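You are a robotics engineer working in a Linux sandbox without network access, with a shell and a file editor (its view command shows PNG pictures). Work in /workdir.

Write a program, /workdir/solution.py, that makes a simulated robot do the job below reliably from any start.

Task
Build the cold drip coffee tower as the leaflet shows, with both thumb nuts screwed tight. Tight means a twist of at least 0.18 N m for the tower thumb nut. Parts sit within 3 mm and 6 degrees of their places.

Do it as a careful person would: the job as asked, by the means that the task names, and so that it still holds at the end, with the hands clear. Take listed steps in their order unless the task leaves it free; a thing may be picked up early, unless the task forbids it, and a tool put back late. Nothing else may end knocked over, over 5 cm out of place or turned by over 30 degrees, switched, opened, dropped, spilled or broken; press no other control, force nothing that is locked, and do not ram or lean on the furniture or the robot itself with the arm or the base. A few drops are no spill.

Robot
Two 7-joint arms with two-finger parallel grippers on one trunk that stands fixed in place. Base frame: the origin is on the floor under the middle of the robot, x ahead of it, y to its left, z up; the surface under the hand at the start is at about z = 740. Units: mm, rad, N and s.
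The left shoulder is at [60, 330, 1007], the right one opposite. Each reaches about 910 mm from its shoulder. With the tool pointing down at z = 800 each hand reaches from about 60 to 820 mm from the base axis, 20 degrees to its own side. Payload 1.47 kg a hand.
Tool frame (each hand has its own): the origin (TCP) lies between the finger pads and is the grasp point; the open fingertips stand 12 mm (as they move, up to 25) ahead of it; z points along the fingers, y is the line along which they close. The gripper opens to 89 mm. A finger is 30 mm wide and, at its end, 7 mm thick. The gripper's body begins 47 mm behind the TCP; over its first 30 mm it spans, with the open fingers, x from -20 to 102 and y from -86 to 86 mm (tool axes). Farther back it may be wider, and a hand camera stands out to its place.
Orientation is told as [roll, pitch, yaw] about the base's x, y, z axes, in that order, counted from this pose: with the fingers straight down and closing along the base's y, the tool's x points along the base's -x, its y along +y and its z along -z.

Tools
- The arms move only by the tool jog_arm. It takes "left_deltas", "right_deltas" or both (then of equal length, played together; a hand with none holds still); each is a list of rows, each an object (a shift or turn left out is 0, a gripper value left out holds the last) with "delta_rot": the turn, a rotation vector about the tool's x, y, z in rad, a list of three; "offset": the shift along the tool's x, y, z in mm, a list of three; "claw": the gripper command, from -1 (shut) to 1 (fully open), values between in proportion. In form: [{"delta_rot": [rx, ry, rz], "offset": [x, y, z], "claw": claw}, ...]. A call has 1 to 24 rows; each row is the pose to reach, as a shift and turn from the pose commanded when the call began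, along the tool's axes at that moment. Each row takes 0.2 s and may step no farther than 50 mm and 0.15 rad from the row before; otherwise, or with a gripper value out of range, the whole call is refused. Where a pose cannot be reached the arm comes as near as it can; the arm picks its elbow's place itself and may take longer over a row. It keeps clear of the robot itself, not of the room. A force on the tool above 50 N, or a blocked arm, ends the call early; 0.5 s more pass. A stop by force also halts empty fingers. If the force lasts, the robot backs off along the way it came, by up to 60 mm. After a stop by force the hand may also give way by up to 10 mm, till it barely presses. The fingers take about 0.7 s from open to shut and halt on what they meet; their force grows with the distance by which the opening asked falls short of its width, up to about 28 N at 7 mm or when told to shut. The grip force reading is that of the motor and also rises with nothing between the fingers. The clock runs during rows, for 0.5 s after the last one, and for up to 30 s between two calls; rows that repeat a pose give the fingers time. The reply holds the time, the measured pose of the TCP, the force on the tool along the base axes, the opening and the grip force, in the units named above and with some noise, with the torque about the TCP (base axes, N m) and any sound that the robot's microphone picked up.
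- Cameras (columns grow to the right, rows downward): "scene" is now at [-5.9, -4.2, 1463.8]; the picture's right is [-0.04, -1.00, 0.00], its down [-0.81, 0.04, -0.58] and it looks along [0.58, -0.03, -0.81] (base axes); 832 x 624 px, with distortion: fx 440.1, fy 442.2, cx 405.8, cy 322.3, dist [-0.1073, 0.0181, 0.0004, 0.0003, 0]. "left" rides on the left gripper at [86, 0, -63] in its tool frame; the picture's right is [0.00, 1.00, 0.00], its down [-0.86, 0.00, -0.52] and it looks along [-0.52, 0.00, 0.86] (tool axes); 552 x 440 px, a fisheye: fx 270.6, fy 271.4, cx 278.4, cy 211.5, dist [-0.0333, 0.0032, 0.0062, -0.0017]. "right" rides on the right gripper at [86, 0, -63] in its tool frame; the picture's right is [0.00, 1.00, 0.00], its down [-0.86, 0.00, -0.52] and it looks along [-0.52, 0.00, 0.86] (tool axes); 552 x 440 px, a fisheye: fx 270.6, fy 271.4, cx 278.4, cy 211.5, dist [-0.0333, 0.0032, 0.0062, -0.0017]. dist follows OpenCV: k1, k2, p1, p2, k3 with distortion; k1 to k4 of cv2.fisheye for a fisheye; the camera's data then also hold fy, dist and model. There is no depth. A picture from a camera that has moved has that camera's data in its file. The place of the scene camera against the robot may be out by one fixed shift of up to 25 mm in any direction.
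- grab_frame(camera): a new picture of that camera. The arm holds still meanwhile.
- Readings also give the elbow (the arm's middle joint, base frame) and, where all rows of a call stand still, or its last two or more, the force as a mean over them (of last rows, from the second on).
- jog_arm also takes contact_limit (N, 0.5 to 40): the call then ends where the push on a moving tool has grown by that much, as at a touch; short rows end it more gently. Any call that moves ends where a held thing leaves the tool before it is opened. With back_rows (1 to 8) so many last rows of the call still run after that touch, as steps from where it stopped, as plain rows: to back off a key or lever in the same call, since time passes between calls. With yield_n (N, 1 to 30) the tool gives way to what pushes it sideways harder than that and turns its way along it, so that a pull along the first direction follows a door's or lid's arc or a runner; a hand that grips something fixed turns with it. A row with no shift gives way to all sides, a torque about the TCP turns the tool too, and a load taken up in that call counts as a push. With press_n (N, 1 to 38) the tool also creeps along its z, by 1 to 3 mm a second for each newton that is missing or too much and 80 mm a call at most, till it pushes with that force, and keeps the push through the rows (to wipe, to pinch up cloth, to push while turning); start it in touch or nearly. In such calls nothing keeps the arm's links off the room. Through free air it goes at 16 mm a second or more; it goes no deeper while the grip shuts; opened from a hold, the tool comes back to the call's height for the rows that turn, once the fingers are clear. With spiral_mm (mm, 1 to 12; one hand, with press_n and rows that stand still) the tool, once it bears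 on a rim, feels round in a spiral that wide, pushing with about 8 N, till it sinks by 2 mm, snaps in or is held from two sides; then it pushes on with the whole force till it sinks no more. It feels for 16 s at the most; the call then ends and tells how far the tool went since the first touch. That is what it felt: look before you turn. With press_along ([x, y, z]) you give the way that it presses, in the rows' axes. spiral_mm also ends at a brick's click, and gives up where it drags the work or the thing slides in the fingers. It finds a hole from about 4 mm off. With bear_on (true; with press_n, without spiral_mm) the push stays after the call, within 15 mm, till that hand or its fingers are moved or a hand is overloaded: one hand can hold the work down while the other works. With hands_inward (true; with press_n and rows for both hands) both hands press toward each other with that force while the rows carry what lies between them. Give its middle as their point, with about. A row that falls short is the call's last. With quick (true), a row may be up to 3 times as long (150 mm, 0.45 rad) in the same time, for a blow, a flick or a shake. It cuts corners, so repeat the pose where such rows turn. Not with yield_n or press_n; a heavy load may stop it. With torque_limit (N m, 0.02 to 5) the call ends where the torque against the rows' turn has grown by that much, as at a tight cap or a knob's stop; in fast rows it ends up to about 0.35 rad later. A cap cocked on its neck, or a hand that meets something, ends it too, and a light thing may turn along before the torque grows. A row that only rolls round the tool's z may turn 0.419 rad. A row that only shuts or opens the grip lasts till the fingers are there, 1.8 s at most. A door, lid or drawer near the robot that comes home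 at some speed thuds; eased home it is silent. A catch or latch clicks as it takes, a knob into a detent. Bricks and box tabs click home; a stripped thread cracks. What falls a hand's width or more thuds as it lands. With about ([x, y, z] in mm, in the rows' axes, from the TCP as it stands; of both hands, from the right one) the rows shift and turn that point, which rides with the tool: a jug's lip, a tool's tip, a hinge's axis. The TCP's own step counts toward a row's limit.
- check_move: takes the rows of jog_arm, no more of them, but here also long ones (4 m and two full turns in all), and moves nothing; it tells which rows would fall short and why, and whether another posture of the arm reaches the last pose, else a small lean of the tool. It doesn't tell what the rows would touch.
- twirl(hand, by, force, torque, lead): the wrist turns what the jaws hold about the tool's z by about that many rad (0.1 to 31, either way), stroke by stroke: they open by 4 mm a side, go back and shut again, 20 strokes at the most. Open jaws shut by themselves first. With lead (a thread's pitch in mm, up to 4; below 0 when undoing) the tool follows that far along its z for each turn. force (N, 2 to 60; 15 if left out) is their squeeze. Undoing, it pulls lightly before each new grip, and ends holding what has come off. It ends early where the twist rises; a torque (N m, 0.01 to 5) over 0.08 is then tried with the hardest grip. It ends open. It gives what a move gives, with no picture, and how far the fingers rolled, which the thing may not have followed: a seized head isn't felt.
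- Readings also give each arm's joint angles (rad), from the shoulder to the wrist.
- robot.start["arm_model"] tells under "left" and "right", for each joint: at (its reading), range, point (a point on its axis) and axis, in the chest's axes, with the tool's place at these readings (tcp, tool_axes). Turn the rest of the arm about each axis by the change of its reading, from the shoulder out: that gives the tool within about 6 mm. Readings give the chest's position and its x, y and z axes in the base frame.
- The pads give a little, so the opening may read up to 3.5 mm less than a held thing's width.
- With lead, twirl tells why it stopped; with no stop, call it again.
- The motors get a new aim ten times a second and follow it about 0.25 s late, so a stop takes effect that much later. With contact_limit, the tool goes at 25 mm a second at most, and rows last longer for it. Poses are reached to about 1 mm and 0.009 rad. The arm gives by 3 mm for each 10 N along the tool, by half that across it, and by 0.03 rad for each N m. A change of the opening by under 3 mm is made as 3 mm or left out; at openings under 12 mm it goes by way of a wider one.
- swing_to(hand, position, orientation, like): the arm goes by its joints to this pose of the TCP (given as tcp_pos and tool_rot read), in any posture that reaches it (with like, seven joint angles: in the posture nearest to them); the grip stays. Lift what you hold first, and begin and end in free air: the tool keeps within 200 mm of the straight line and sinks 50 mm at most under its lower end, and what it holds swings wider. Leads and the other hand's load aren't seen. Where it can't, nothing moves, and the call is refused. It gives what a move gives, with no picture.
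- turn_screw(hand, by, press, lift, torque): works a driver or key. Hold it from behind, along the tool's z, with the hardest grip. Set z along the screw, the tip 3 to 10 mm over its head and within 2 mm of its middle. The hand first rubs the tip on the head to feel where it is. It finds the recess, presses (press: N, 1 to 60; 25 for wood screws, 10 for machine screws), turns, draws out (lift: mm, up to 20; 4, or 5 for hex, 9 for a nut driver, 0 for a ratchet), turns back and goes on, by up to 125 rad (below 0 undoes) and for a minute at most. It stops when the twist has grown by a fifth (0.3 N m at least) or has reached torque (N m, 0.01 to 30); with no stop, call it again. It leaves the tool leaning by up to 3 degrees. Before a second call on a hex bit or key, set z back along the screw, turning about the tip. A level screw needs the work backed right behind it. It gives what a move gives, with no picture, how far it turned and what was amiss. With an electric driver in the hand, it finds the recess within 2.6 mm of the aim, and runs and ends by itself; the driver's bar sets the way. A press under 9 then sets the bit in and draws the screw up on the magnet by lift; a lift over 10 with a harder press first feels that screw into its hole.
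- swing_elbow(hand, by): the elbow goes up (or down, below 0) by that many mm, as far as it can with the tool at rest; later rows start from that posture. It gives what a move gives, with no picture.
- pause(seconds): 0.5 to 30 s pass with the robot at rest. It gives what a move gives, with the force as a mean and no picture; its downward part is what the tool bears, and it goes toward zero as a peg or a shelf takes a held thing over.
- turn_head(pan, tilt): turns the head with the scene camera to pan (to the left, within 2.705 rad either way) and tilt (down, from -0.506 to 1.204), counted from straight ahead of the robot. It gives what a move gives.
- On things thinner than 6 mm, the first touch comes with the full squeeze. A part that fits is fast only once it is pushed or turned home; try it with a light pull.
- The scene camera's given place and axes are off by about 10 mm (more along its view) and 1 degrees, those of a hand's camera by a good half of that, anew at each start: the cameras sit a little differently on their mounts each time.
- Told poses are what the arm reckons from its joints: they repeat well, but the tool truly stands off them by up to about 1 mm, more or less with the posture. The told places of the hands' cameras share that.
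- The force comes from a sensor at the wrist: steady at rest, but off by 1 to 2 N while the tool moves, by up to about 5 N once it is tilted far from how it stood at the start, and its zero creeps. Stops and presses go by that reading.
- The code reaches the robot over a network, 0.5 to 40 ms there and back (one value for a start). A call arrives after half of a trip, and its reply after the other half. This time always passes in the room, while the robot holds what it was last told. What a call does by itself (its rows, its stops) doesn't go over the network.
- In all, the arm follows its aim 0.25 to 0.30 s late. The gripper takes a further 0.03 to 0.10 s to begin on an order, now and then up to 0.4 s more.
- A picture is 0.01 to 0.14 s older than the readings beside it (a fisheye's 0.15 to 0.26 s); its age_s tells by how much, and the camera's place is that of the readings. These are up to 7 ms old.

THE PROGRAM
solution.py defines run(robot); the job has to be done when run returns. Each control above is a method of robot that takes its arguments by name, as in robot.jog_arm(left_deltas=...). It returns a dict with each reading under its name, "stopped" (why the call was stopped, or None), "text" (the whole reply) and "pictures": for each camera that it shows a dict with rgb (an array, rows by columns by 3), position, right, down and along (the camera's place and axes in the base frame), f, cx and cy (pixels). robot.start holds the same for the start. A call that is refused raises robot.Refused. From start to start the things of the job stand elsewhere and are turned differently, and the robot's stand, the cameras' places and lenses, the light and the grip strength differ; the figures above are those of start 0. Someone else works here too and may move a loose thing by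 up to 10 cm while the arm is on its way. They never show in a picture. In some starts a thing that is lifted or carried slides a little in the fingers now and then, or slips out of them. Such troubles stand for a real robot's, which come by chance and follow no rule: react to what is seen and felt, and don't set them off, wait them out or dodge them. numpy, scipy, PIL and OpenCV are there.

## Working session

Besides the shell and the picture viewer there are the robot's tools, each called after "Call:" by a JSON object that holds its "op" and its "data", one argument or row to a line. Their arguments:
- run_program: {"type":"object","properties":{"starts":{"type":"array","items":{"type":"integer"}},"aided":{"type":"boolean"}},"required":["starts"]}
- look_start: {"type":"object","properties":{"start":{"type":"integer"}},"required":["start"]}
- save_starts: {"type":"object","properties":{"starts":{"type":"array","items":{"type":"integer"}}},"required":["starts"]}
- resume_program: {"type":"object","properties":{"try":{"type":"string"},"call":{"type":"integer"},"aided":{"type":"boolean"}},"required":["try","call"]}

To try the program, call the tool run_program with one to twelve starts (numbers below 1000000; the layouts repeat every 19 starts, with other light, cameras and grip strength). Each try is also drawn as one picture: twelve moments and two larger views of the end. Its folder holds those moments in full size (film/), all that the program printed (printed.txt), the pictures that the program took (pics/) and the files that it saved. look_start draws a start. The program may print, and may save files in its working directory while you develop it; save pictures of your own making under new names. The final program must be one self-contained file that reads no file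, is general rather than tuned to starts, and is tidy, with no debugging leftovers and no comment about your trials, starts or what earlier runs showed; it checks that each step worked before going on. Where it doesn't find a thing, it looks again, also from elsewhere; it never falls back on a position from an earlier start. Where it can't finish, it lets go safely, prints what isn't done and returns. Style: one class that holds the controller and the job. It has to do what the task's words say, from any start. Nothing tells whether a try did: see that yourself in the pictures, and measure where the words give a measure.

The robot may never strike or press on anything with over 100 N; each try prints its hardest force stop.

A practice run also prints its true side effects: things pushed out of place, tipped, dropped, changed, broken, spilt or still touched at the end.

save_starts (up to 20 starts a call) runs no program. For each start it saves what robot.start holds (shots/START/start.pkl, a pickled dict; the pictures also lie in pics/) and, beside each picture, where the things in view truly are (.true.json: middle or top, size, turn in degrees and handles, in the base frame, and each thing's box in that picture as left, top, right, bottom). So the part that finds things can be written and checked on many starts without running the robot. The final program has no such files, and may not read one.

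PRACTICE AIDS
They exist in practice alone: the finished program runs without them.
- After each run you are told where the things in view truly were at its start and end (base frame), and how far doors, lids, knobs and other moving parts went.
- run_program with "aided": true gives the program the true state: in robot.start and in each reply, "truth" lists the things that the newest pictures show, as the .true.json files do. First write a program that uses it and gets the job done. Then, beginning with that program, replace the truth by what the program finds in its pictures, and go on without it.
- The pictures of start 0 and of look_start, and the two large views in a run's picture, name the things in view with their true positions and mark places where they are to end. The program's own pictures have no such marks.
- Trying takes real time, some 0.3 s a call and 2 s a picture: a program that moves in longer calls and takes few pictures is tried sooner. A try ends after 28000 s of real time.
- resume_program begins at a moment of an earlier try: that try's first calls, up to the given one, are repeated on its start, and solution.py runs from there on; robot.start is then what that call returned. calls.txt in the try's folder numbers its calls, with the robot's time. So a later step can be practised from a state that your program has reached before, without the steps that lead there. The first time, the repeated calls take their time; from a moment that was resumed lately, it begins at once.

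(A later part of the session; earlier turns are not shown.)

```bash
cd /workdir; cat src/30_fit.py src/35_find.py
```

```text
    # ------------------------------------------------------------------ measuring things

    def seen_edges(self, view, things, others, step):
        """Those outline points of things that the picture should show, with their pixels and normals."""
        points, tangents = map(np.vstack, zip(*[self.outline(thing, view.eye, step) for thing in things]))
        keep = self.in_picture(view, self.project(view, points))
        keep[keep] = ~self.hidden(view.eye, points[keep], [view.fingers], 1.0)
        keep[keep] = ~self.hidden(view.eye, points[keep], list(others) + view.carried + (things if len(things) > 1 else []), -0.3)
        return (points[keep], *self.normals(view, points[keep], tangents[keep]))

    def best_views(self, thing, views, count):
        """The views that show a thing largest and nearest their middle."""
        def worth(view):
            local = view.axes @ (self.middle(thing) - view.eye)
            pixel = self.project(view, self.middle(thing)[None])
            clear = self.in_picture(view, pixel)[0] and not self.hidden(view.eye, self.middle(thing)[None], [view.fingers], 0.0)[0]
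            return clear * (0.5 + local[2] / np.linalg.norm(local)) / np.linalg.norm(local)
        return [view for view in sorted(views, key=worth, reverse=True)[:count] if worth(view) > 0]

    def alignment(self, view, pixels, normals):
        """From one where the picture's edges at rows of pixels have these normals, to minus one where they run across."""
        x, y = normals.T
        return (self.sample(view.grain, pixels) * np.c_[x * x - y * y, 2 * x * y]).sum(2)

    def support(self, things, views, others=()):
        """How well edges in the pictures follow the outlines of things, from zero to one, and on how many points."""
        agreement = []
        for view in views:
            points, pixels, normals = self.seen_edges(view, things, others, 4.0)
            if len(points):
                offset, trust = self.find_edges(view.smooth, pixels, normals, 2)
                agreement.append(trust * np.exp(-offset ** 2 / 0.8) * (1 + self.alignment(view, pixels[None], normals)[0]) / 2)
        count = sum(map(len, agreement))
        return (np.concatenate(agreement).mean() if count else 0.0), count

    def fit(self, things, views, spread, reaches, others=(), frame=np.eye(3)):
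        """Moves things as one body until their outlines lie on edges of the pictures.

        spread: how far they are likely to be off, as a turn and a shift along the axes of frame.
        reaches: how many pixels away edges are looked for in each round.
        """
        total, stiffness = np.zeros(6), np.diag(1 / np.square(spread))
        for reach in reaches:
            pivot, slopes, offsets, trusts = self.middle(things[0]), [], [], []
            for view in views:
                points, pixels, normals = self.seen_edges(view, things, others, 3.0 if reach < 3 else 5.0)
                if len(points):
                    offset, trust = self.find_edges(view.smooth, pixels, normals, reach)
                    push = np.stack([((self.project(view, points + 0.1 * axis) - pixels) * normals).sum(1) / 0.1 for axis in frame.T], 1)
                    slopes.append(np.c_[np.cross((points - pivot) @ frame, push), push])
                    offsets.append(offset)
                    trusts.append(trust)
            if not slopes:
                return
            slopes, offsets, trusts, step = np.vstack(slopes), np.concatenate(offsets), np.concatenate(trusts), np.zeros(6)
            for scale in np.array([1.0, 0.5, 0.3, 0.3]) * reach:
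                weighted = slopes.T * trusts / (1 + ((offsets - slopes @ step) / scale) ** 2) / scale ** 2 / 4
                step = np.linalg.solve(weighted @ slopes + stiffness, weighted @ offsets - stiffness @ total)
            total += step
            turn = self.turn(frame @ step[:3])
            for thing in things:
                thing.p, thing.R = turn @ (thing.p - pivot) + pivot + frame @ step[3:], turn @ thing.R

    # ------------------------------------------------------------------ finding things

    def colour_volume(self, views, images, layers):
        """For each voxel over the table, the share of the views that show each colour of their images there."""
        x, y = np.meshgrid(*[np.arange(a, b, VOXEL, dtype=np.float32) for a, b in zip(*AREA)], indexing="ij")
        volume = np.zeros((images[0].shape[2] - 1,) + x.shape + (layers,), np.float16)
        for layer in range(layers):
            grid = np.dstack([x, y, np.full_like(x, self.table + VOXEL * (layer + 0.5))])
            total = sum(self.sample(image, self.project(view, grid)) / np.float32(255) for view, image in zip(views, images))
            volume[..., layer] = np.moveaxis(total[..., :-1] / np.maximum(total[..., -1:], min(2.5, len(views))), 2, 0)
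        return volume

    def silhouettes(self, view, things, grow):
        """One where things, each grown by that much, cover the picture."""
        covered = np.zeros(view.rgb.shape[:2], np.uint8)
        for thing in things:
            for solid in thing.solids + grow * np.array([0, 0, 0, 1, 1, 1, 0]):
                pixels = self.project(view, self.skin(solid[None], 12.0) @ thing.R.T + thing.p)
                cv2.fillConvexPoly(covered, cv2.convexHull(np.int32(pixels)), 1)
        return covered

    def rest_pose(self, kind, tilt, yaw):
        """A thing of that kind lying at that tilt on the plane z = 0, with its middle over the origin."""
        thing = self.thing(kind, np.zeros(3), self.turn(UP * yaw) @ self.turn([0, np.radians(tilt), 0]))
        thing.p -= np.r_[self.middle(thing)[:2], self.lowest(thing)]
        return thing

    def lowest(self, thing):
        centre, axes, half, is_round = self.gather([thing])
        up = np.abs(axes[:, 2])
        sideways = np.where(is_round, np.hypot(up[:, 0], up[:, 1]) * half[:, 0], (up[:, :2] * half[:, :2]).sum(1))
        return (centre[:, 2] - sideways - up[:, 2] * half[:, 2]).min()

    def stencil(self, kind, tilt, yaw):
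        """Voxels, counted from the spot that it rests on, inside a thing and in a shell around it."""
        if (kind, tilt, yaw) not in self.stencils:
            voxels = np.mgrid[-14:15, -14:15, 0:LAYERS].reshape(3, -1).T
            gap = self.distance((voxels + [0, 0, 0.5]) * VOXEL, [self.rest_pose(kind, tilt, yaw)])
            order = np.random.default_rng(0).permutation
            self.stencils[kind, tilt, yaw] = order(voxels[gap < -0.5])[:160], order(voxels[(gap > 3) & (gap < 9)])[:240]
        return self.stencils[kind, tilt, yaw]

    def floor(self, spots, but=None):
        """Height of what a part would stand on at these spots: the table, or a flat thing that lies on it."""
        height = np.full(len(spots), self.table)
        for thing in self.things:
            *_, length, width, half_height, is_round = thing.solids[0]
            if not is_round and thing is not but and thing not in self.tower[1:]:
                local = (spots[:, :2] - thing.p[:2]) @ thing.R[:2, :2]
                height[(np.abs(local) < [length, width]).all(1)] = self.table + 2 * half_height
        return height

    def edge_scores(self, thing, shifts, views):
        """How well the edges of the views follow a thing's outline when it is moved by each of the shifts."""
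        total, count = np.zeros(len(shifts)), 30
        for view in views:
            points, pixels, normals = self.seen_edges(view, [thing], [], 7.0)
            if len(points):
                total += self.alignment(view, self.project(view, np.float32(points + shifts[:, None])), normals).sum(1)
                count += len(points)
        return total / count

    def round_guesses(self, kind, tilts, views, volume, lift=0.0):
        """Poses at which a round part matches a patch of its colour and the edges around it."""
        shape, guesses = SHAPES[kind], []
        volume = np.pad(np.float32(volume[COLOUR_INDEX[shape.colour]]), ((14, 14), (14, 14), (0, 6)))
        stride, flat = np.array(volume.strides) // volume.itemsize, volume.ravel()
        patches, count = ndimage.label(ndimage.uniform_filter(volume, 3).max(2)[14:-14, 14:-14] > 0.3)
        for cells in (np.argwhere(patches == i + 1) for i in range(count)):
            spots = AREA[0] + cells * VOXEL
            cells, spots = cells[self.over_table(spots, 0)], spots[self.over_table(spots, 0)]
            spots = np.c_[spots, np.maximum(self.floor(spots), self.table + lift)]
            first = (cells + 14) @ stride[:2] + np.round((spots[:, 2] - self.table) / VOXEL).astype(int)
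            for tilt in tilts if len(cells) > 4 else ():
                yaws = np.arange(0, np.pi if kind in REVERSIBLE else 2 * np.pi, np.pi / 18) if tilt % 180 else [0.0]
                scores = np.zeros((len(yaws), len(cells)))
                for yaw, score in zip(yaws, scores):
                    inside, shell = (flat[first[:, None] + voxels @ stride].mean(1) for voxels in self.stencil(kind, tilt, yaw))
                    likely = (inside > 0.3) & (inside > shell + 0.05)
                    if likely.any():
                        thing = self.rest_pose(kind, tilt, yaw)
                        thing.p += spots[likely].mean(0)
                        shifts = spots[likely] - spots[likely].mean(0)
                        score[likely] = (inside - shell)[likely] / 2 + self.edge_scores(thing, shifts, self.best_views(thing, views, 7))
                for _ in range(shape.count):
                    i, j = np.unravel_index(scores.argmax(), scores.shape)
                    if scores[i, j] > 0.3:
                        guesses.append(self.rest_pose(kind, tilt, yaws[i]))
                        guesses[-1].p += spots[j]
                        guesses[-1].score = scores[i, j]
                        scores[:, np.linalg.norm(spots - spots[j], axis=1) < 20] = 0
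        return sorted(guesses, key=lambda thing: -thing.score)[:2 * shape.count + len(tilts)]

    def flat_guesses(self, kind, views):
        """Poses at which the top face of an oblong thing matches edges and colour at its height."""
        shape = SHAPES[kind]
        length, width, half_height = shape.solids[0, 3:6]
        x, y = np.meshgrid(*[np.arange(a, b, 2, dtype=np.float32) for a, b in zip(*AREA)])
        grid = np.dstack([x, y, np.full_like(x, self.table + 2 * half_height)])
        total = np.zeros(x.shape + (4,), np.float32)
        for view in views:
            pixels = self.project(view, grid)
            colour, free = self.sample(self.colours(view)[..., [COLOUR_INDEX[shape.colour], -1]], pixels).transpose(2, 0, 1) / 255
            edges = self.edge_field(cv2.GaussianBlur(self.sample(view.smooth, pixels), (0, 0), 0.8), 4.0)
            total += np.dstack([edges * free[..., None], colour, free])
        field = total[..., :3] / np.maximum(total[..., 3:], min(2.5, len(views)))
        u, v = np.meshgrid(*[np.arange(-124, 125, 2.0)] * 2)
        yaws, scores, guesses = np.zeros(x.shape), np.full(x.shape, -1.0), []
        for yaw in np.arange(0, np.pi, np.pi / 60):
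            along, across = np.abs(u * np.cos(yaw) + v * np.sin(yaw)) - length, np.abs(v * np.cos(yaw) - u * np.sin(yaw)) - width
            ends, sides = (np.abs(along) < 1.5) & (across < -2), (np.abs(across) < 1.5) & (along < -2)
            rim, face = ends / ends.sum() * 0.3 - sides / sides.sum() * 0.7, np.maximum(along, across) < 0
            kernels = rim * np.cos(2 * yaw), rim * np.sin(2 * yaw), 0.5 * face / face.sum()
            score = sum(cv2.filter2D(field[..., i], -1, kernels[i], borderType=cv2.BORDER_CONSTANT) for i in range(3))
            yaws[score > scores], scores = yaw, np.maximum(score, scores)
        for _ in range(shape.count + 3):
            i = np.unravel_index(scores.argmax(), scores.shape)
            guesses.append(self.thing(kind, [x[i], y[i], self.table], self.turn(UP * yaws[i])))
            scores[np.hypot(x - x[i], y - y[i]) < 25] = -1
        return guesses

    def stray_guesses(self, kind, views):
        """Poses, at any lean and height, at which a part fills a patch of its colour that no known thing accounts for."""
        shape, guesses = SHAPES[kind], []
        alike = [thing for thing in self.things if SHAPES[thing.kind].colour == shape.colour]
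        images = [self.colours(view)[..., [COLOUR_INDEX[shape.colour], -1]] * (1 - self.silhouettes(view, alike, 1.5))[..., None] for view in views]
        volume = np.float32(self.colour_volume(views, images, 72)[0])
        smooth = ndimage.uniform_filter(volume, 3)
        cells = np.argwhere(smooth > 0.15)
        spots = np.r_[AREA[0], self.table + VOXEL / 2] + cells * VOXEL
        ceiling = self.table + np.where(np.linalg.norm((spots - self.tower[0].p)[:, :2], axis=1) < 130, 300, 110)
        if len(cells):
            taken = (self.gap(spots + 20 * UP, [], 20.0) < 5) | (self.distance(spots, self.things, 10.0) < 4)
            smooth[tuple(cells[taken | ~self.over_table(spots, 0) | (spots[:, 2] > ceiling)].T)] = 0
        for _ in range(3):
            peak = np.unravel_index(smooth.argmax(), smooth.shape)
            if smooth[peak] > 0.25:
                patches = ndimage.label(smooth > 0.65 * smooth[peak])[0]
                guesses += self.fillings(kind, volume, np.argwhere(patches == patches[peak]).mean(0))
                smooth[ndimage.binary_dilation(patches == patches[peak], iterations=6)] = 0
        for thing in guesses + guesses:
            self.loosen(thing, views)
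        return [thing for thing in sorted(guesses, key=lambda thing: -thing.score)[:40] if self.plausible(thing)][:3]

    def fillings(self, kind, volume, cell):
        """Poses, climbed to from all sides, in which a part fills the colour volume around a cell."""
        shape, rng, poses = SHAPES[kind], np.random.default_rng(0), []
        cloud = rng.uniform(-1, 1, (20000, 3)) * (np.r_[shape.solids[:, 3:5].max(0), shape.height / 2] + 9)
        gap = self.distance(cloud, [self.thing(kind, -UP * shape.height / 2, np.eye(3))])
        cloud = np.vstack([cloud[gap < -0.5][:100], cloud[(gap > 3) & (gap < 9)][:100]]).T / VOXEL
        stout = 1.4 < shape.height / shape.radius < 2.8
        for R in Rotation.random(40, rng).as_matrix():
            middle = cell
            for spread in np.outer(np.linspace(1, 0.1, 10), np.arange(60) > 0)[..., None]:
                turns = self.turn(rng.normal(0, 0.06 if stout else 0.4, (60, 3)) * spread) @ R
                middles = middle + rng.normal(0, 2, (60, 3)) * spread
                share = ndimage.map_coordinates(volume, (turns @ cloud + middles[..., None]).transpose(1, 0, 2), order=1)
                best = (share[:, :100].sum(1) - share[:, 100:].sum(1)).argmax()
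                R, middle = turns[best], middles[best]
            poses.append(self.thing(kind, np.r_[AREA[0], self.table + VOXEL / 2] + middle * VOXEL - R[:, 2] * shape.height / 2, R))
        return poses

    def measure(self, thing, views, shift, reaches):
        """Fits a loose thing to the views, free to move as it can on its support. Gives its edges' support."""
        others, views = self.others(thing), self.best_views(thing, views, 7)
        tipped = np.hypot(*thing.R[:2, 2]) > 0.03
        frame = self.turn(UP * np.arctan2(thing.R[1, 2], thing.R[0, 2]))
        turn = 0.03 * shift if tipped or not thing.solids[0, 6] else 1e-4
        self.fit([thing], views, [1e-4, 0.015 * shift if tipped else 1e-4, turn, shift, shift, 0.15 * shift], reaches, others, frame)
        return self.support([thing], views, others)[0]

    def loosen(self, thing, views):
        """Lets a thing take any lean and height where the views speak for it, as when it has fallen on another."""
        trial, others = self.copy(thing), self.others(thing)
        views = self.best_views(thing, views, 7)
        self.fit([trial], views, [0.15, 0.15, 0.1, 6, 6, 8], (7, 5, 4, 3, 2, 1.5), others)
        trial.score = self.support([trial], views, others)[0]
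        if trial.score > thing.score + 0.05 and self.lowest(trial) > self.table - 4:
            thing.p, thing.R, thing.score = trial.p, trial.R, trial.score

    def parting(self, thing, others):
        """How near a thing comes to the others, up to 60 mm."""
        return self.distance(self.skin(thing.solids, 6.0) @ thing.R.T + thing.p, others).min()

    def plausible(self, thing):
        """Whether a thing would be borne by something, and neither reach well into a known one nor lie in the clutter."""
        def inside(a, b):
            points = self.skin(a.solids, 8.0) @ a.R.T + a.p
            return (self.distance(np.vstack([points, (points + self.middle(a)) / 2]), [b], 10.0) < -2.5).mean() > 0.08
        near = [other for other in self.others(thing) if np.linalg.norm(other.p - thing.p) < 260]
        return ((self.lowest(thing) < self.table + 26 or self.parting(thing, near) < 4)
                and self.gap(self.middle(thing)[None] + 20 * UP, [], 20.0)[0] > 0
                and not any(inside(thing, other) or inside(other, thing) for other in near))

    def bluer_on_top(self, thing, views):
        """Whether the upper end of a glass looks bluer than the lower one, as it does when that is its floor."""
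        disc, leads = self.skin(np.array([cylinder(20, 0, 0)]), 4.0), []
        ends = np.stack([disc, disc + UP * SHAPES[thing.kind].height]) @ thing.R.T + thing.p
        for view in self.best_views(thing, views, 9):
            red, _, blue = np.log(self.sample(view.smooth, self.project(view, ends)) + 8).transpose(2, 0, 1)
            leads.append(np.diff((blue - red).mean(1)))
        return len(leads) > 0 and np.median(leads) > 0

    def adopt(self, guesses, views, least):
        """Takes over, best first, the guesses at missing things whose edges have at least that support in the views."""
        def merit(thing):
            refuted = any(other.kind == thing.kind and np.linalg.norm(self.middle(other) - self.middle(thing)) < 12 for other in self.refuted)
            far = min(np.linalg.norm((thing.p - arm.points[0])[:2]) for arm in self.arms.values()) > 850
            return thing.score + 0.03 * (thing.R[2, 2] > 0.99) - 0.1 * far - 0.3 * refuted

        if self.tower:
            guesses += [self.flipped(thing) for thing in guesses if thing.sided and thing.solids[0, 6]]
        for thing in guesses:
            thing.score = self.measure(thing, views, 4.0, (4, 3, 2))
            if self.tower:
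                self.loosen(thing, views)
        for thing in sorted(guesses, key=merit, reverse=True):
            if self.missing(thing.kind) and self.plausible(thing) and self.measure(thing, views, 2.0, (2, 1.5)) > least:
                if thing.kind == "beaker" and self.bluer_on_top(thing, views):
                    self.flip(thing)
                self.things.append(thing)

    def find(self, views):
        """Adds to the known things those that are missing and that the views show."""
        def missing(is_round):
            return [kind for kind, shape in SHAPES.items() if self.missing(kind) and shape.solids[0, 6] == is_round]

        def strays(kind):
            return self.stray_guesses(kind, views) if self.tower and SHAPES[kind].band else []

        volume = self.colour_volume(views, [self.colours(view) for view in views], LAYERS)
        if self.top is None:
            self.top = self.table_edges(np.float32(volume[COLOUR_INDEX["table"], :, :, 0]))
        self.adopt([thing for kind in missing(False) for thing in self.flat_guesses(kind, views) + strays(kind)], views, 0.38)
        if not self.tower:
            self.adopt([thing for kind in missing(True) for thing in self.round_guesses(kind, [0], views, volume)], views, 0.45)
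        self.adopt([thing for kind in missing(True)
                    for thing in self.round_guesses(kind, (0,) + SHAPES[kind].rests, views, volume) + strays(kind)], views, 0.3)
        self.adopt([thing for kind in missing(True) for lift in (11, 22)
                    for thing in self.round_guesses(kind, [0], views, volume, lift)], views, 0.38)

    def map_clutter(self, views):
        """Maps what else stands on the table: the space around its foot that no clear sight line passes through."""
        voxels = np.float32(CLUTTER_LOW + self.table * UP + CLUTTER_STEP * np.moveaxis(np.mgrid[:60, :168, :28], 0, -1))
        sights = np.zeros(voxels.shape[:3])
        for view in views:
            clear = (self.colours(view)[..., COLOUR_INDEX["table"]] > 100) | self.silhouettes(view, self.things, 4.0)
            clear = cv2.morphologyEx(clear, cv2.MORPH_OPEN, np.ones((7, 7))) * (self.colours(view)[..., -1] / np.float32(255))
            sights += self.sample(clear, self.project(view, voxels.reshape(len(voxels), -1, 3))).reshape(sights.shape)
        solid = sights < 0.8
        feet = solid[..., :2].all(2) & self.over_table(voxels[:, :, 0].reshape(-1, 3), 25).reshape(solid.shape[:2])
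        solid &= (ndimage.distance_transform_edt(~ndimage.binary_opening(feet, np.ones((3, 3)))) * CLUTTER_STEP < 90)[..., None]
        solid &= ~self.before_leaflet(voxels)
        solid = np.pad(ndimage.binary_opening(solid, np.ones((2, 2, 2))), ((0, 0), (0, 0), (0, 8)))
        if solid.any():
            self.clutter = (ndimage.distance_transform_edt(~solid) - 0.5) * CLUTTER_STEP

    def before_leaflet(self, points):
        """Which points lie in front of the leaflet: the plane that holds most of the features above the table."""
        marks = self.features[(np.abs(self.features - [750, 0, self.table + 170]) < [300, 700, 150]).all(1)]
        on_plane = np.zeros(len(marks), bool)
        for a, b, c in marks[np.random.default_rng(0).integers(len(marks), size=(300, 3))] if len(marks) else ():
            trial = np.cross(b - a, c - a)
            if abs(trial[0]) > 0.6 * np.linalg.norm(trial):
                trial /= -np.sign(trial[0]) * np.linalg.norm(trial)
                if (np.abs((marks - a) @ trial) < 4).sum() > on_plane.sum():
                    on_plane, origin, normal = np.abs((marks - a) @ trial) < 4, a, trial
        if on_plane.sum() < 60:
            return np.zeros(points.shape[:-1], bool)
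        return ((points - origin) @ normal > 4) & (np.abs(points[..., 1] - np.median(marks[on_plane, 1])) < 340)

    @staticmethod
    def table_edges(share):
        """The left, near and right edge of the table as outward normal and offset: where its colour ends along a line."""
        share = ndimage.gaussian_filter(np.pad(share, 4), 1.0)
        spots = AREA[0] + VOXEL * (np.indices(share.shape).reshape(2, -1).T - 4)
        slopes, edges = np.stack(np.gradient(share), -1).reshape(-1, 2), []
        for side in np.pi / 2 * np.arange(1, 4):
            lines = []
            for angle in side + np.linspace(-0.2, 0.2, 41):
                normal = np.array([np.cos(angle), np.sin(angle)])
                drops = np.bincount(np.int32((spots @ normal + 2000) / VOXEL + 0.5), -slopes @ normal)
                lines.append((drops.max(), *normal, 2000 - VOXEL * drops.argmax()))
            edges.append(max(lines)[1:])
        return np.array(edges)

    def over_table(self, spots, margin):
        """Which spots lie that far inside the edges of the table."""
        return (spots[:, :2] @ self.top[:, :2].T + self.top[:, 2]).max(1) < -margin

    def refute(self, thing):
        """Forgets a thing, and makes it less likely to be taken to be in that place again."""
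        self.things.remove(thing)
        self.refuted.append(thing)

    def known(self, kind):
        return [thing for thing in self.things if thing.kind == kind]

    def others(self, *things):
        """The known things besides these and the load."""
        return [other for other in self.things if other not in things and not (self.load and other is self.load.thing)]

    def loose(self, kind=None):
        """The things, or those of one kind, that are neither held nor part of the tower."""
        return [thing for thing in self.others(*self.tower) if kind in (None, thing.kind)]

    def missing(self, kind):
        return SHAPES[kind].count - len(self.known(kind))
```

```bash
cd /workdir; cat src/40_arm.py
```

```text
    # ------------------------------------------------------------------ poses and joints

    @staticmethod
    def axes(poses):
        """Tool axes of poses. The camera looks toward yaw, and a positive tilt leans the fingers that way too."""
        return Rotation.from_euler("ZXY", np.asarray(poses)[..., [3, 5, 4]] * [1, 1, -1]).as_matrix() @ TOOL_DOWN

    def bearing(self, hand, points):
        offset = points[..., :2] - self.arms[hand].points[0, :2]
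        return np.arctan2(offset[..., 1], offset[..., 0])

    def pose_of(self, hand, p, R):
        """Poses from places and axes, with the yaw counted so that turning between two of them avoids the wrist's stop."""
        yaw, roll, pitch = Rotation.from_matrix(R @ TOOL_DOWN).as_euler("ZXY").T
        yaw = self.bearing(hand, p) + (yaw - self.bearing(hand, p)) % (2 * np.pi)
        return np.concatenate([p, np.stack([yaw, -pitch, roll], -1)], -1)

    def pose(self, hand):
        """The measured pose of a hand."""
        R = Rotation.from_euler("xyz", self.reading[hand + "_tool_rot"]).as_matrix() @ TOOL_DOWN
        return self.pose_of(hand, np.array(self.reading[hand + "_tcp_pos"], float), R)

    def sided(self, hand, pose):
        """A pose given for the left hand and above the table, for this hand."""
        x, y, z, yaw, tilt, roll = pose
        return np.array([x, y * SIDE[hand], self.table + z, np.pi + (yaw - np.pi) * SIDE[hand], tilt, roll])

    @staticmethod
    def raised(poses, by):
        return poses + np.multiply.outer(by, [0, 0, 1, 0, 0, 0])

    @staticmethod
    def between(path, step, angle):
        """Poses along straight lines through the poses of a path, without its first."""
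        poses = []
        for a, b in zip(path, path[1:]):
            count = max(1, int(np.ceil(max(np.linalg.norm((b - a)[:3]) / step, np.linalg.norm((b - a)[3:]) / angle))))
            poses += [a + (b - a) * (i + 1) / count for i in range(count)]
        return np.array(poses)

    @staticmethod
    def arm_model(model, chest):
        axes = np.array(model["axis"], float)
        return Record(at=np.array(model["at"]), limits=np.array(model["range"]).T, points=np.add(model["point"], chest),
                      axes=axes / np.linalg.norm(axes, axis=1, keepdims=True), tcp=np.add(model["tcp"], chest),
                      R=Rotation.from_matrix(np.transpose(model["tool_axes"])).as_matrix())

    def forward(self, hand, joints):
        """For rows of joint angles the tool's place and axes, and the places and axes of the joints."""
        arm, points, axes = self.arms[hand], [], []
        R, shift = np.tile(np.eye(3), (len(joints), 1, 1)), np.zeros((len(joints), 3))
        for point, axis, angles in zip(arm.points, arm.axes, (joints - arm.at).T):
            points.append(R @ point + shift)
            axes.append(R @ axis)
            R = R @ self.turn(np.outer(angles, axis))
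            shift = points[-1] - R @ point
        return R @ arm.tcp + shift, R @ arm.R, np.stack(points, 1), np.stack(axes, 1)

    def inverse(self, hand, poses):
        """Joint angles for poses, with the elbow up, and whether they reach these poses."""
        arm, wanted = self.arms[hand], self.axes(poses)
        joints = np.tile([0, 0.3, 0, 1.7, 0, 1.1, 0], (len(poses), 1))
        joints[:, 0] = self.bearing(hand, poses) * arm.axes[0, 2]
        for i in range(32):
            p, R, points, axes = self.forward(hand, joints)
            error = np.c_[(poses[:, :3] - p) / 300, Rotation.from_matrix(wanted @ R.transpose(0, 2, 1)).as_rotvec()]
            jacobian = np.concatenate([np.cross(axes, p[:, None] - points) / 300, axes], 2)
            drift = -joints * [0, 0, 0.5, 0, 0.1, 0, 0] * (i < 24)
            rest = error - (drift[:, None] @ jacobian)[:, 0]
            step = drift + (jacobian @ np.linalg.solve(jacobian.transpose(0, 2, 1) @ jacobian + 1e-3 * np.eye(6), rest[..., None]))[..., 0]
            joints += step * 0.4 / np.maximum(np.abs(step).max(1, keepdims=True), 0.4)
            joints[:, 6] = (joints[:, 6] + np.pi) % (2 * np.pi) - np.pi
            joints[:, :6] = np.clip(joints[:, :6], arm.limits[0, :6] + 0.08, arm.limits[1, :6] - 0.08)
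        return joints, np.linalg.norm(error, axis=1) < 0.003

    def strain(self, hand, poses, bodies):
        """How awkward poses are for an arm; infinite where its wrist could flip over or its links come near the bodies."""
        joints, reached = self.inverse(hand, poses)
        points = self.forward(hand, joints)[2]
        elbow, wrist, flange = points[:, 3], points[:, 5], poses[:, :3] - 200 * self.axes(poses)[:, :, 2]
        links = np.stack([elbow + (wrist - elbow) * share for share in (0.4, 0.6, 0.8, 1)] + [(wrist + flange) / 2], 1)
        stretch = np.linalg.norm(wrist - self.arms[hand].points[1], axis=1)
        bent = (joints[:, 5] > 0.25) & (np.abs(joints[:, 4]) < 1.75) & (np.abs(joints[:, 6]) < 2.9)
        fine = reached & bent & (self.gap(links, bodies, 80.0).min(1) > 62) & (stretch < LONGEST_STRETCH)
        strain = (np.maximum(np.abs(joints[:, 6]) - 1.5, 0) ** 2 / 2 + np.maximum(0.5 - joints[:, 5], 0) * 2
                  + np.abs(joints[:, 4]) * 0.3 + np.abs(joints[:, 2]) + np.maximum(stretch - LONGEST_STRETCH + 20, 0) / 25)
        return np.where(fine, strain, np.inf)

    # ------------------------------------------------------------------ room to move

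    def gap(self, points, bodies, beyond):
        """Distance of points from the bodies, the table, the clutter and the walls that may stand beside the table."""
        gap = np.minimum(self.distance(points, bodies, beyond), points[..., 2] - self.table)
        if self.top is not None:
            for edge in self.top[np.abs(self.top[:, 1]) > 0.95]:
                gap = np.minimum(gap, 95 - points[..., :2] @ edge[:2] - edge[2])
        if self.clutter is not None:
            index = (points - CLUTTER_LOW - self.table * UP).reshape(-1, 3).T / CLUTTER_STEP
            gap = np.minimum(gap, ndimage.map_coordinates(self.clutter, index, order=1, mode="nearest").reshape(gap.shape) - 3)
        return gap

    def room(self, poses, opening, bodies, load=None):
        """For each pose the room to spare around the fingertips and the load, the fingers, and the rest of the hand."""
        opening = round(opening)
        if opening not in self.skins:
            solids = self.gripper(opening)
            self.skins[opening] = np.vstack([self.skin(solids[:9], 9.0), self.skin(solids[9:], 6.0)])
        points = self.skins[opening]
        zone = np.digitize(self.fingertip(opening) - points[:, 2], [11, 48])
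        if load is not None:
            carried = self.skin(load.thing.solids, 9.0) @ load.R.T + load.p
            points, zone = np.vstack([points, carried]), np.r_[zone, np.zeros(len(carried))]
        gap = self.gap(points @ self.axes(poses).transpose(0, 2, 1) + poses[:, None, :3], bodies, 20.0)
        return np.stack([gap[:, zone == i].min(1) - margin for i, margin in enumerate((1.2, 3.0, 4.0))], 1)

    def obstacles(self, hand, but=None):
        """The known things and the other hand, as it stands when parked."""
        park = self.sided(self.other(hand), PARK)
        parked = Record(solids=np.array([box(-70, 120, -95, 95, -420, 20)]), p=park[:3], R=self.axes(park))
        return self.others(but) + [parked]

    @staticmethod
    def other(hand):
        return "right" if hand == "left" else "left"

    def route(self, hand, start, end, opening, bodies, load=None, ceiling=np.inf):
        """The lowest free way between two poses as the list of its corners, without the start; or None."""
        def lifted(pose, height, pull):
            bearing = self.bearing(hand, pose)
            return np.r_[pose[:2] - pull * np.array([np.cos(bearing), np.sin(bearing)]), max(height, pose[2]), pose[3:]]

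        heights = [0] + [h for h in self.table + np.arange(130, 411, 35) if min(start[2], end[2]) < h <= ceiling]
        for pulls, height in itertools.product(((0, 0), (0, 70), (70, 0), (70, 70), (150, 150)), heights):
            path = [start, lifted(start, height, pulls[0]), lifted(end, height, pulls[1]), end]
            across = np.vstack([path[1], self.between(path[1:3], 20, 0.14)])
            if (self.room(across, opening, bodies, load).min() > 12
                    and self.room(self.between(path[:2], 15, 1), opening, bodies, load).min() > -1
                    and self.room(self.between(path[2:], 15, 1), opening, bodies, load).min() > -1
                    and np.isfinite(self.strain(hand, self.between(path, 40, 0.3)[1:], bodies)).all()):
                return [b for a, b in zip(path, path[1:]) if np.abs(a - b).max() > 1e-6] or [end]
        return None

    # ------------------------------------------------------------------ moving

    def rows(self, origin, poses):
        R = self.axes(origin)
        turns = Rotation.from_matrix(R.T @ self.axes(poses)).as_rotvec()
        return [{"offset": offset.tolist(), "delta_rot": turn.tolist()} for offset, turn in zip((poses[:, :3] - origin[:3]) @ R, turns)]

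    def can_follow(self, hand, path):
        """Asks the robot whether the arm would get through the corners of a path from where it is."""
        start = self.pose(hand)
        try:
            reply = self.robot.check_move(**{hand + "_deltas": self.rows(start, self.between([start] + path, 1000, 1.0))})
        except self.robot.Refused:
            return False
        return "would fall short" not in reply["text"]

    def note(self, reply):
        """Takes a reply's readings over, and moves what is held along with the tool."""
        self.reading = reply
        if self.load is not None:
            pose = self.pose(self.load.hand)
            self.load.thing.p, self.load.thing.R = pose[:3] + self.axes(pose) @ self.load.p, self.axes(pose) @ self.load.R

    def width(self, hand):
        return self.reading[hand + "_grip_width"]

    def go(self, hand, path, step=40.0, touch=None):
        """Moves a hand through the corners of a path. With touch it stops at that force, and tells whether it did."""
        origin, poses = self.pose(hand), []
        for leg in zip([origin] + path, path):
            leg = np.array(leg)
            leg[0, 3] += 2 * np.pi * np.trunc((leg[1, 3] - leg[0, 3]) / 6.1)
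            poses += list(self.between(leg, step, 0.13)) + [leg[1]]
        for chunk in np.array_split(poses, -(-len(poses) // 24)):
            self.note(self.robot.jog_arm(**{hand + "_deltas": self.rows(origin, chunk)}, **({"contact_limit": touch} if touch else {})))
            if self.load is not None and not self.holds():
                raise Trouble(f"the {self.load.thing.kind} slipped out of the fingers")
            if self.reading["stopped"]:
                if touch:
                    return True
                raise Trouble(f"a move was stopped: {self.reading['stopped']}")
            origin, reached = chunk[-1], self.pose(hand)
            if np.linalg.norm((reached - origin)[:3]) > 10 or Rotation.from_matrix(self.axes(reached).T @ self.axes(origin)).magnitude() > 0.08:
                raise Trouble(f"the {hand} arm fell short of a pose")
        return False

    def lift(self, hand, by, step=25.0, touch=None):
        return self.go(hand, [self.raised(self.pose(hand), by)], step, touch)

    def set_fingers(self, hand, opening):
        row = {"claw": min(2 * opening / FULLY_OPEN - 1, 1.0)}
        self.note(self.robot.jog_arm(**{hand + "_deltas": [row, row]}))

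    def holds(self):
        """Whether the fingers still stand at the width of their load."""
        return -4.0 < self.width(self.load.hand) - self.load.width < 2.5

    def way(self, hand, end):
        """The corners of a free way on which a hand can take its load to a pose."""
        path = self.route(hand, self.pose(hand), end, self.width(hand), self.obstacles(hand), self.load)
        if path is None:
            raise Trouble(f"there is no free way for the {hand} hand")
        return path

    def low_way(self, hand, end):
        """Like way, but with the load kept low until it is near the end, so that it would not fall far."""
        here, bodies = self.pose(hand), self.obstacles(hand)
        length = np.linalg.norm((end - here)[:2])
        for height, near in itertools.product(self.table + np.arange(95, 411, 35), (130, 180)):
            turn = end + (here - end) * near / max(length, near)
            turn[2] = max(height, here[2])
            if length > near + 30 and turn[2] < end[2] - 30:
                first = self.route(hand, here, turn, self.width(hand), bodies, self.load, height)
                second = first and self.route(hand, turn, end, self.width(hand), bodies, self.load)
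                if second:
                    return first + second
        return self.way(hand, end)

    def swing(self, hand, pose):
        """Takes an arm to a pose in free air by its joints, into the posture that the planning assumes."""
        angles = Rotation.from_matrix(self.axes(pose) @ TOOL_DOWN).as_euler("xyz")
        joints = self.inverse(hand, pose[None])[0][0]
        self.note(self.robot.swing_to(hand=hand, position=pose[:3].tolist(), orientation=angles.tolist(), like=joints.tolist()))

    def park(self, hand):
        park = self.sided(hand, PARK)
        if np.abs(self.pose(hand) - park).max() > 3:
            self.go(hand, self.way(hand, park))
            self.swing(hand, park)

    def look(self, hand):
        view = self.view(hand, self.robot.grab_frame(camera=hand)["pictures"][hand], self.width(hand))
        view.carried = [self.copy(self.load.thing)] if self.load else []
        return view
```

```bash
cd /workdir; cat src/50_plan.py
```

```text
    # ------------------------------------------------------------------ planning

    def grasps(self, kind):
        """Ways to hold a part: its place and axes in the tool frame, and how much worse than the best that way is."""
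        radius, z0, z1 = SHAPES[kind].band
        tip, grasps = self.fingertip(2 * radius), []
        shifts = (0,) if SHAPES[kind].solids[0, 6] else (0, 15, -15, 30, -30, 50, -50, 70, -70)
        for tilt in np.radians((0, 12, -12, 24, -24, 35, -35, 45, -45, 55, -55)):
            R = self.axes([0, 0, 0, 0, tilt, 0]).T
            for across in (10, 4, -3, -6) if tilt else (0,):
                lowest = z0 + 2.2 + (15 - across) * abs(np.sin(tilt))
                heights = {max(lowest, z1 - depth) for depth in ((20, 38) if z1 - z0 > 14 else (14, 5))}
                for height, shift in itertools.product(heights, shifts):
                    touching = min(z1 - height, (15 + across) / (abs(np.sin(tilt)) + 1e-6))
                    if touching > 0.28 * min(z1 - z0, 14):
                        penalty = 4 * abs(tilt) + 0.5 * (tilt < 0) + 10 / touching + 0.03 * (abs(shift) + abs(across) + z1 - height)
                        p = np.array([across * np.sign(tilt), 0, tip]) - R @ [shift, 0, height]
                        grasps.append(Record(p=p, R=R, tilt=tilt, width=2 * radius, penalty=penalty))
        return sorted(grasps, key=lambda grasp: grasp.penalty)

    def makeshift_grasps(self, part):
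        """Ways to take a fallen part from any side, by its widest wall or by its two ends; the firmest first."""
        solids, grasps = SHAPES[part.kind].solids, []
        _, _, middle, radius, _, half, _ = solids[solids[:, 3].argmax()]
        sides = [(self.axes([0, 0, 0, 0, tilt, 0]).T, 2 * radius, half * UP) for tilt in np.radians(np.arange(-180, 180, 10))]
        if part.kind in REVERSIBLE and abs(part.R[2, 2]) < 0.5:
            sides += [(np.array([[0, -s, 0], [0, 0, s], [-1, 0, 0.0]]), 2 * half, np.array([radius, 0, 0])) for s in (-1, 1)]
        for (R, width, contact), across, depth in itertools.product(sides, (0, 5, -5, 9, -9, 11.2, -11.2, 12.5, -12.5), (1.5, 3, 7, 14)):
            for along in (0, 0.6, -0.6) if contact[2] > 15 else (0,):
                line = [across, 0, -depth] + np.outer(np.linspace(-1, 1, 41) - along, R @ contact)
                touching = 2 * contact.sum() * (np.abs(line - [0, 0, -15.5]) < 14.9).all(1).mean()
                if touching > 4:
                    penalty = 10 / min(touching, 20) + 3 / depth + 0.06 * abs(across) + abs(along) + 2 * (contact[0] > 0)
                    p = [across, 0, self.fingertip(width) - depth] - R @ (middle * UP + along * contact)
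                    grasps.append(Record(p=p, R=R, tilt=np.arccos(-R[2, 2]), width=width, penalty=penalty))
        return sorted(self.off_table(grasps, part), key=lambda grasp: grasp.penalty)

    def off_table(self, grasps, thing):
        """Those of the grasps with which the hand stays off the table, around a thing in this pose."""
        def clear(grasp):
            poses = self.holding("left", grasp, thing, self.spins(thing)[::7])
            poses = poses[np.abs(poses[:, 4]) < STEEPEST]
            return len(poses) and self.room(poses, grasp.width, []).min(1).max() > 0
        return filter(clear, grasps)

    def spins(self, thing):
        """The turns about its own axis at which a thing can be taken."""
        if not thing.solids[0, 6]:
            return np.array([0, np.pi])
        if abs(thing.R[2, 2]) < 0.98:
            level = np.arctan2(thing.R[2, 1], thing.R[2, 0])
            return level + np.add.outer([0, np.pi], [0, -0.1, 0.1, -0.25, 0.25, -0.45, 0.45]).ravel()
        return np.arange(0, 2 * np.pi, np.pi / 16)

    def holding(self, hand, grasp, thing, spins):
        """Poses of the tool that hold a thing with this grasp, at each of the spins."""
        R = thing.R @ self.turn(np.outer(spins, UP)) @ grasp.R.T
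        return self.pose_of(hand, thing.p - R @ grasp.p, R)

    def rate(self, hand, poses, rise, checks):
        """What it costs to come down that far onto poses; infinite where the arm or the hand has no room.

        checks: pairs of an opening and the bodies that the hand has to clear with it.
        """
        wrists = poses[:, :3] - 270 * self.axes(poses)[:, :, 2]
        fine = np.linalg.norm(wrists - self.arms[hand].points[1], axis=1) < LONGEST_STRETCH + 110
        fine &= np.abs(poses[:, 4]) < STEEPEST
        cost, spare = np.zeros(len(poses)), np.full((len(poses), 3), np.inf)
        for i, (height, (opening, bodies)) in enumerate(itertools.product(np.arange(0, rise, 13.0), checks)):
            if fine.any():
                spare[fine] = np.minimum(spare[fine], self.room(self.raised(poses[fine], height), opening, bodies))
                fine &= spare.min(1) > 0
            if fine.any() and i == 0:
                cost[fine] = self.strain(hand, np.vstack([poses[fine], self.raised(poses[fine], rise)]), bodies).reshape(2, -1).max(0)
                fine &= np.isfinite(cost)
        return np.where(fine, cost + 0.12 * np.maximum(8 - spare, 0).sum(1), np.inf)

    def takes(self, hand, grasp, part):
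        """The poses that take a part with a grasp, and their costs, for each way up that it may have and each opening."""
        bodies, spins = self.obstacles(hand, part), self.spins(part)
        for stance, (extra, slack) in itertools.product([self.copy(part)] + [self.flipped(part)] * (not part.sided), ((0, 18), (1, 9))):
            poses, opening = self.holding(hand, grasp, stance, spins), min(grasp.width + slack, FULLY_OPEN)
            cost = extra + 0.3 * np.abs(poses[:, 5]) + self.rate(hand, poses, HOVER, [(grasp.width, bodies), (opening, bodies + [part])])
            if np.isfinite(cost).any():
                yield Record(stance=stance, opening=opening, spins=spins, poses=poses, cost=cost)

    def usable(self, grasps, part):
        """Those of the grasps with which a hand can take a part from where it is."""
        return (grasp for grasp in grasps if any(any(self.takes(hand, grasp, part)) for hand in SIDE))

    def plan(self, parts, seat, grasps=None):
        """The best way to take one of the parts to a seat with one grasp, or None."""
        queue, order, rise = [], itertools.count(), seat.entry - seat.p[2] + GAP

        def expand(hand, grasp):
            bodies = self.obstacles(hand, parts[0] if len(parts) == 1 else None)
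            places = self.holding(hand, grasp, seat, self.spins(seat))
            placing = self.rate(hand, places, rise, [(grasp.width, bodies), (min(grasp.width + RELEASE, FULLY_OPEN), bodies + [seat])])
            for part in parts if np.isfinite(placing).any() else ():
                for take in self.takes(hand, grasp, part):
                    yaws = take.poses[:, 3, None]
                    cost = take.cost[:, None] + placing + 0.1 * np.abs(yaws - places[:, 3])
                    for _ in range(3):
                        i, j = np.unravel_index(cost.argmin(), cost.shape)
                        if np.isfinite(cost[i, j]):
                            heapq.heappush(queue, (grasp.penalty + cost[i, j] - (self.lowest(part) > self.table + 5), next(order), Record(
                                hand=hand, grasp=grasp, part=part, stance=take.stance, spin=take.spins[i], opening=take.opening,
                                pick=take.poses[i], place=places[j], rise=rise)))
                        cost[(np.abs(yaws - yaws[i]) < 0.5) & (np.abs(places[:, 3] - places[j, 3]) < 0.5)] = np.inf

        for grasp, hand in itertools.product(self.grasps(seat.kind) if grasps is None else grasps, SIDE):
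            if not (seat.kind == "nut" and seat.holder and grasp.tilt):
                heapq.heappush(queue, (grasp.penalty + 1.5, next(order), (hand, grasp)))
        tests = 0
        while queue and tests < 25:
            entry = heapq.heappop(queue)[2]
            if isinstance(entry, tuple):
                expand(*entry)
            elif self.workable(entry):
                return entry
            else:
                tests += 1
        return None

    def workable(self, plan):
        """Whether there are free ways to a plan's part and on to its seat, and the arm gets along them."""
        hand, hover = plan.hand, self.raised(plan.pick, HOVER)
        load = Record(thing=plan.part, p=plan.grasp.p, R=plan.grasp.R)
        there = self.route(hand, self.pose(hand), hover, self.width(hand), self.obstacles(hand))
        on = there and self.route(hand, hover, self.raised(plan.place, plan.rise), plan.grasp.width, self.obstacles(hand, plan.part), load)
        return bool(on) and self.can_follow(hand, there + [plan.pick, hover] + on + [plan.place])

    def seat(self, kind, foot, along):
        """A part's place in the tower, with the thing that takes it and the height at which it enters."""
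        base = self.tower[0]
        holder = base if kind in ON_RODS else [thing for thing in self.tower if thing.kind not in ("post", "nut")][-1]
        seat = self.thing(kind, holder.p + holder.R @ [along, 0, 0], base.R)
        seat.p[2] = self.table + foot + THREAD_LENGTH * (kind == "nut")
        seat.holder, seat.foot, seat.along = holder, foot, along
        seat.entry = self.table + ROD_TOP if kind in ON_RODS else seat.p[2] + SHAPES[kind].plug
        return seat

    def free_spots(self, part, keep_off=()):
        """Places on the table at which a part can be set down, roomy ones near it and near the middle first."""
        is_round = part.solids[0, 6]
        bodies = self.others(part) + list(keep_off)
        tower = Record(solids=np.array([box(-120, 120, -75, 75, 0, 50)]), p=self.tower[0].p, R=self.tower[0].R)
        grid = np.array(list(itertools.product(range(280, 661, 20), range(-560, 561, 20), [0] if is_round else np.arange(6) * np.pi / 6)))
        reach = np.multiply.outer([0] if is_round else [-65, -30, 0, 30, 65], np.c_[np.cos(grid[:, 2]), np.sin(grid[:, 2])])
        points = np.pad(grid[:, :2] + reach, ((0, 0), (0, 0), (0, 1)), constant_values=self.table + 8)
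        room = self.distance(points, bodies + [tower], 110.0).min(0) - SHAPES[part.kind].band[0]
        room = np.minimum(room, 2 * self.gap(points + 60 * UP, [], 60.0).min(0) - 50)
        room[~self.over_table(points.reshape(-1, 3), 60).reshape(points.shape[:2]).all(0)] = 0
        cost = 0.3 * np.linalg.norm(grid[:, :2] - [440, 0.4 * part.p[1]], axis=1) - 3 * np.minimum(room, 55)
        cost[room < 22] = np.inf
        for _ in range(12):
            x, y, yaw = best = grid[cost.argmin()]
            if np.isfinite(cost.min()):
                spot = self.thing(part.kind, [x, y, self.table], self.turn(UP * yaw))
                spot.holder, spot.entry = None, self.table + HOVER - GAP
                yield spot
            cost[np.linalg.norm((grid - best) * [1, 1, 100], axis=1) < 70] = np.inf

    def leaning(self, part, spots, tilt):
        """Seats in which a part touches the table at that tilt in degrees, at each of the spots and facing all ways."""
        for spot, yaw in itertools.product(spots, np.pi / 4 * np.array([2, 6, 3, 5, 1, 7, 4, 0])):
            seat = self.rest_pose(part.kind, tilt, yaw)
            seat.p += spot.p
            seat.holder, seat.entry, seat.spot = None, seat.p[2] + HOVER - GAP, spot
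            if self.parting(seat, self.others(part)) > 18:
                yield seat

    def plan_from(self, stand, part, seat):
        """The plan that would take a part to a seat if it stood like that."""
        pose = part.p, part.R
        part.p, part.R = stand.p, stand.R
        plan = self.plan([part], seat)
        part.p, part.R = pose
        return plan

    def plan_righting(self, part):
        """A plan and a seat with which a fallen part comes to stand, or else to lie where that is easier; or None."""
        all_grasps, spots = self.makeshift_grasps(part), list(itertools.islice(self.free_spots(part), 5))
        for tilt in LEANS.get(part.kind, (90,)) + (self.tilt(part),) * int(self.tilt(part) > 120):
            seats = list(self.leaning(part, spots, tilt))
            grasps = seats and list(itertools.islice(self.usable(self.off_table(all_grasps, seats[0]), part), 30))
            for seat in seats:
                plan = self.plan([part], seat, grasps)
                if plan and (not 80 < tilt < 100 or self.plan_from(seat, part, seat.spot)):
                    return plan, seat
        return None

    def riders(self, plate):
        """The loose things that stand on a plate."""
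        return [thing for thing in self.others(plate, *self.tower) if self.lowest(thing) > self.table + 4 and self.parting(thing, [plate]) < 4]

    def ready(self, part):
        """Whether a part may go straight to its seat. Which end of the beaker is open shows only once it stands."""
        return not (part.kind == "plate" and self.riders(part) or part.kind == "beaker" and self.tilt(part) > 10)

    def plan_rake(self, plate):
        """The hand and the ends of the longest free stroke that draws a far plate toward the robot by its far side, or None."""
        hand = min(SIDE, key=lambda hand: np.linalg.norm(plate.p - self.arms[hand].points[0]))
        outward = (plate.p - self.arms[hand].points[0]) * [1, 1, 0]
        away, bodies = plate.R[:, 1] * np.sign(plate.R[:, 1] @ outward), self.obstacles(hand, plate)
        askew, tilts = np.array(list(itertools.product(np.linspace(-1, 1, 9), (0.25, -0.25, 0.4, -0.4, 0.6, -0.6)))).T
        R = self.axes(np.c_[np.zeros((len(tilts), 3)), np.arctan2(away[1], away[0]) + askew + np.pi * (tilts < 0), tilts, 0 * tilts])
        corner = np.r_[(plate.p + away * (SHAPES["plate"].band[0] + 17))[:2], self.table + 3]
        starts = self.pose_of(hand, corner - R[:, :, 0] * 15 * np.sign(tilts)[:, None] - R[:, :, 2] * self.fingertip(0), R)
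        cost = np.abs(askew) + self.rate(hand, starts, HOVER, [(0, bodies + [plate])])
        plan, stroke = None, np.r_[away, 0, 0, 0]
        for length in range(10, 91, 10) if away @ outward > 450 else ():
            cost += self.rate(hand, starts - (length + 10) * stroke, HOVER, [(0, bodies)]) / 9
            if not np.isfinite(cost.min()) or self.parting(self.thing("plate", plate.p - length * away, plate.R), bodies) < 10:
                break
            plan = Record(hand=hand, start=starts[cost.argmin()], end=starts[cost.argmin()] - (length + 10) * stroke)
        return plan

    def shifted(self, things, place, yaw):
        """Copies of things, moved along with the base to that place and yaw."""
        base = self.tower[0]
        turn = self.turn(UP * yaw) @ base.R.T
        return [self.thing(thing.kind, turn @ (thing.p - base.p) + np.r_[place[:2], base.p[2]], turn @ thing.R) for thing in things]

    def in_reach(self, base, margin=0.0):
        """Whether an upright tool gets onto both rods of a base, as it has to for the nuts."""
        rods = base.p + np.outer([-ROD_X, ROD_X], base.R[:, 0])
        reach = np.min([np.linalg.norm(rods[:, :2] - arm.points[0, :2], axis=1) for arm in self.arms.values()], 0)
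        return reach.max() < NUT_REACH - margin

    def pulls(self):
        """Ways to bring the base within reach by one of its rods, short and unhindered ones first.

        The base may keep its yaw or swing in behind the rod like a trailer, so both need room.
        """
        base, pulls = self.tower[0], []
        yaw, outline = self.yaw(base), self.skin(base.solids[:1], 10.0)
        for along, angle in itertools.product((-ROD_X, ROD_X), np.radians(np.arange(-90, 91, 15))):
            direction, swept = self.turn(UP * (yaw + angle))[:, 0] * np.sign(along), []
            for length in range(20, 301, 20):
                for turn in (0, angle - 2 * np.arctan(np.tan(angle / 2) * np.exp(-length / TRAIL))):
                    place = base.p + along * base.R[:, 0] + length * direction - along * self.turn(UP * (yaw + turn))[:, 0]
                    swept += self.shifted([base], place, yaw + turn)
                if all(self.in_reach(end, 12.0) for end in swept[-2:]):
                    points = np.vstack([outline @ body.R.T + body.p for body in swept])
                    blockers = [thing for thing in self.loose() if self.distance(points, [thing], 15.0).min() < 8]
                    if (self.over_table(points, 10).all() and self.gap(points + 25 * UP, [], 20.0).min() > 8
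                            and all(SHAPES[thing.kind].band for thing in blockers)):
                        cost = length + 100 * abs(turn) + sum(250 + 200 * (thing.kind in ("nozzle", "plate")) for thing in blockers)
                        pulls.append(Record(cost=cost, along=along, shift=length * direction, swept=swept, blockers=blockers))
                    break
        return sorted(pulls, key=lambda pull: pull.cost)

    def plan_pull(self, pull):
        """The hand and the pose with which to take the rod for a pull, or None."""
        rod, options = self.seat("post", SLAB, pull.along), []
        rise, spins = rod.entry - rod.p[2] - 20, self.spins(rod)
        for hand, grasp in itertools.product(SIDE, [grasp for grasp in self.grasps("post") if grasp.tilt > 0.55][:6]):
            poses = self.holding(hand, grasp, rod, spins)
            others = [body for body in self.obstacles(hand) if all(body is not thing for thing in self.tower + pull.blockers)]
            cost = grasp.penalty + self.rate(hand, poses, rise, [(38, others + self.tower)])
            for end in pull.swept[-2:]:
                cost += self.rate(hand, poses + np.r_[pull.shift, 0, 0, 0], rise, [(38, others + self.shifted(self.tower, end.p, self.yaw(end)))]) / 2
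            for share in np.linspace(0, 1, len(pull.swept) // 2 + 1):
                cost[self.room(poses + np.r_[share * pull.shift, 0, 0, 0], 38, others).min(1) < 0] = np.inf
            options.append(Record(cost=cost.min(), hand=hand, pose=poses[cost.argmin()], rise=rise))
        best = min(options, key=lambda option: option.cost)
        return best if np.isfinite(best.cost) else None
```

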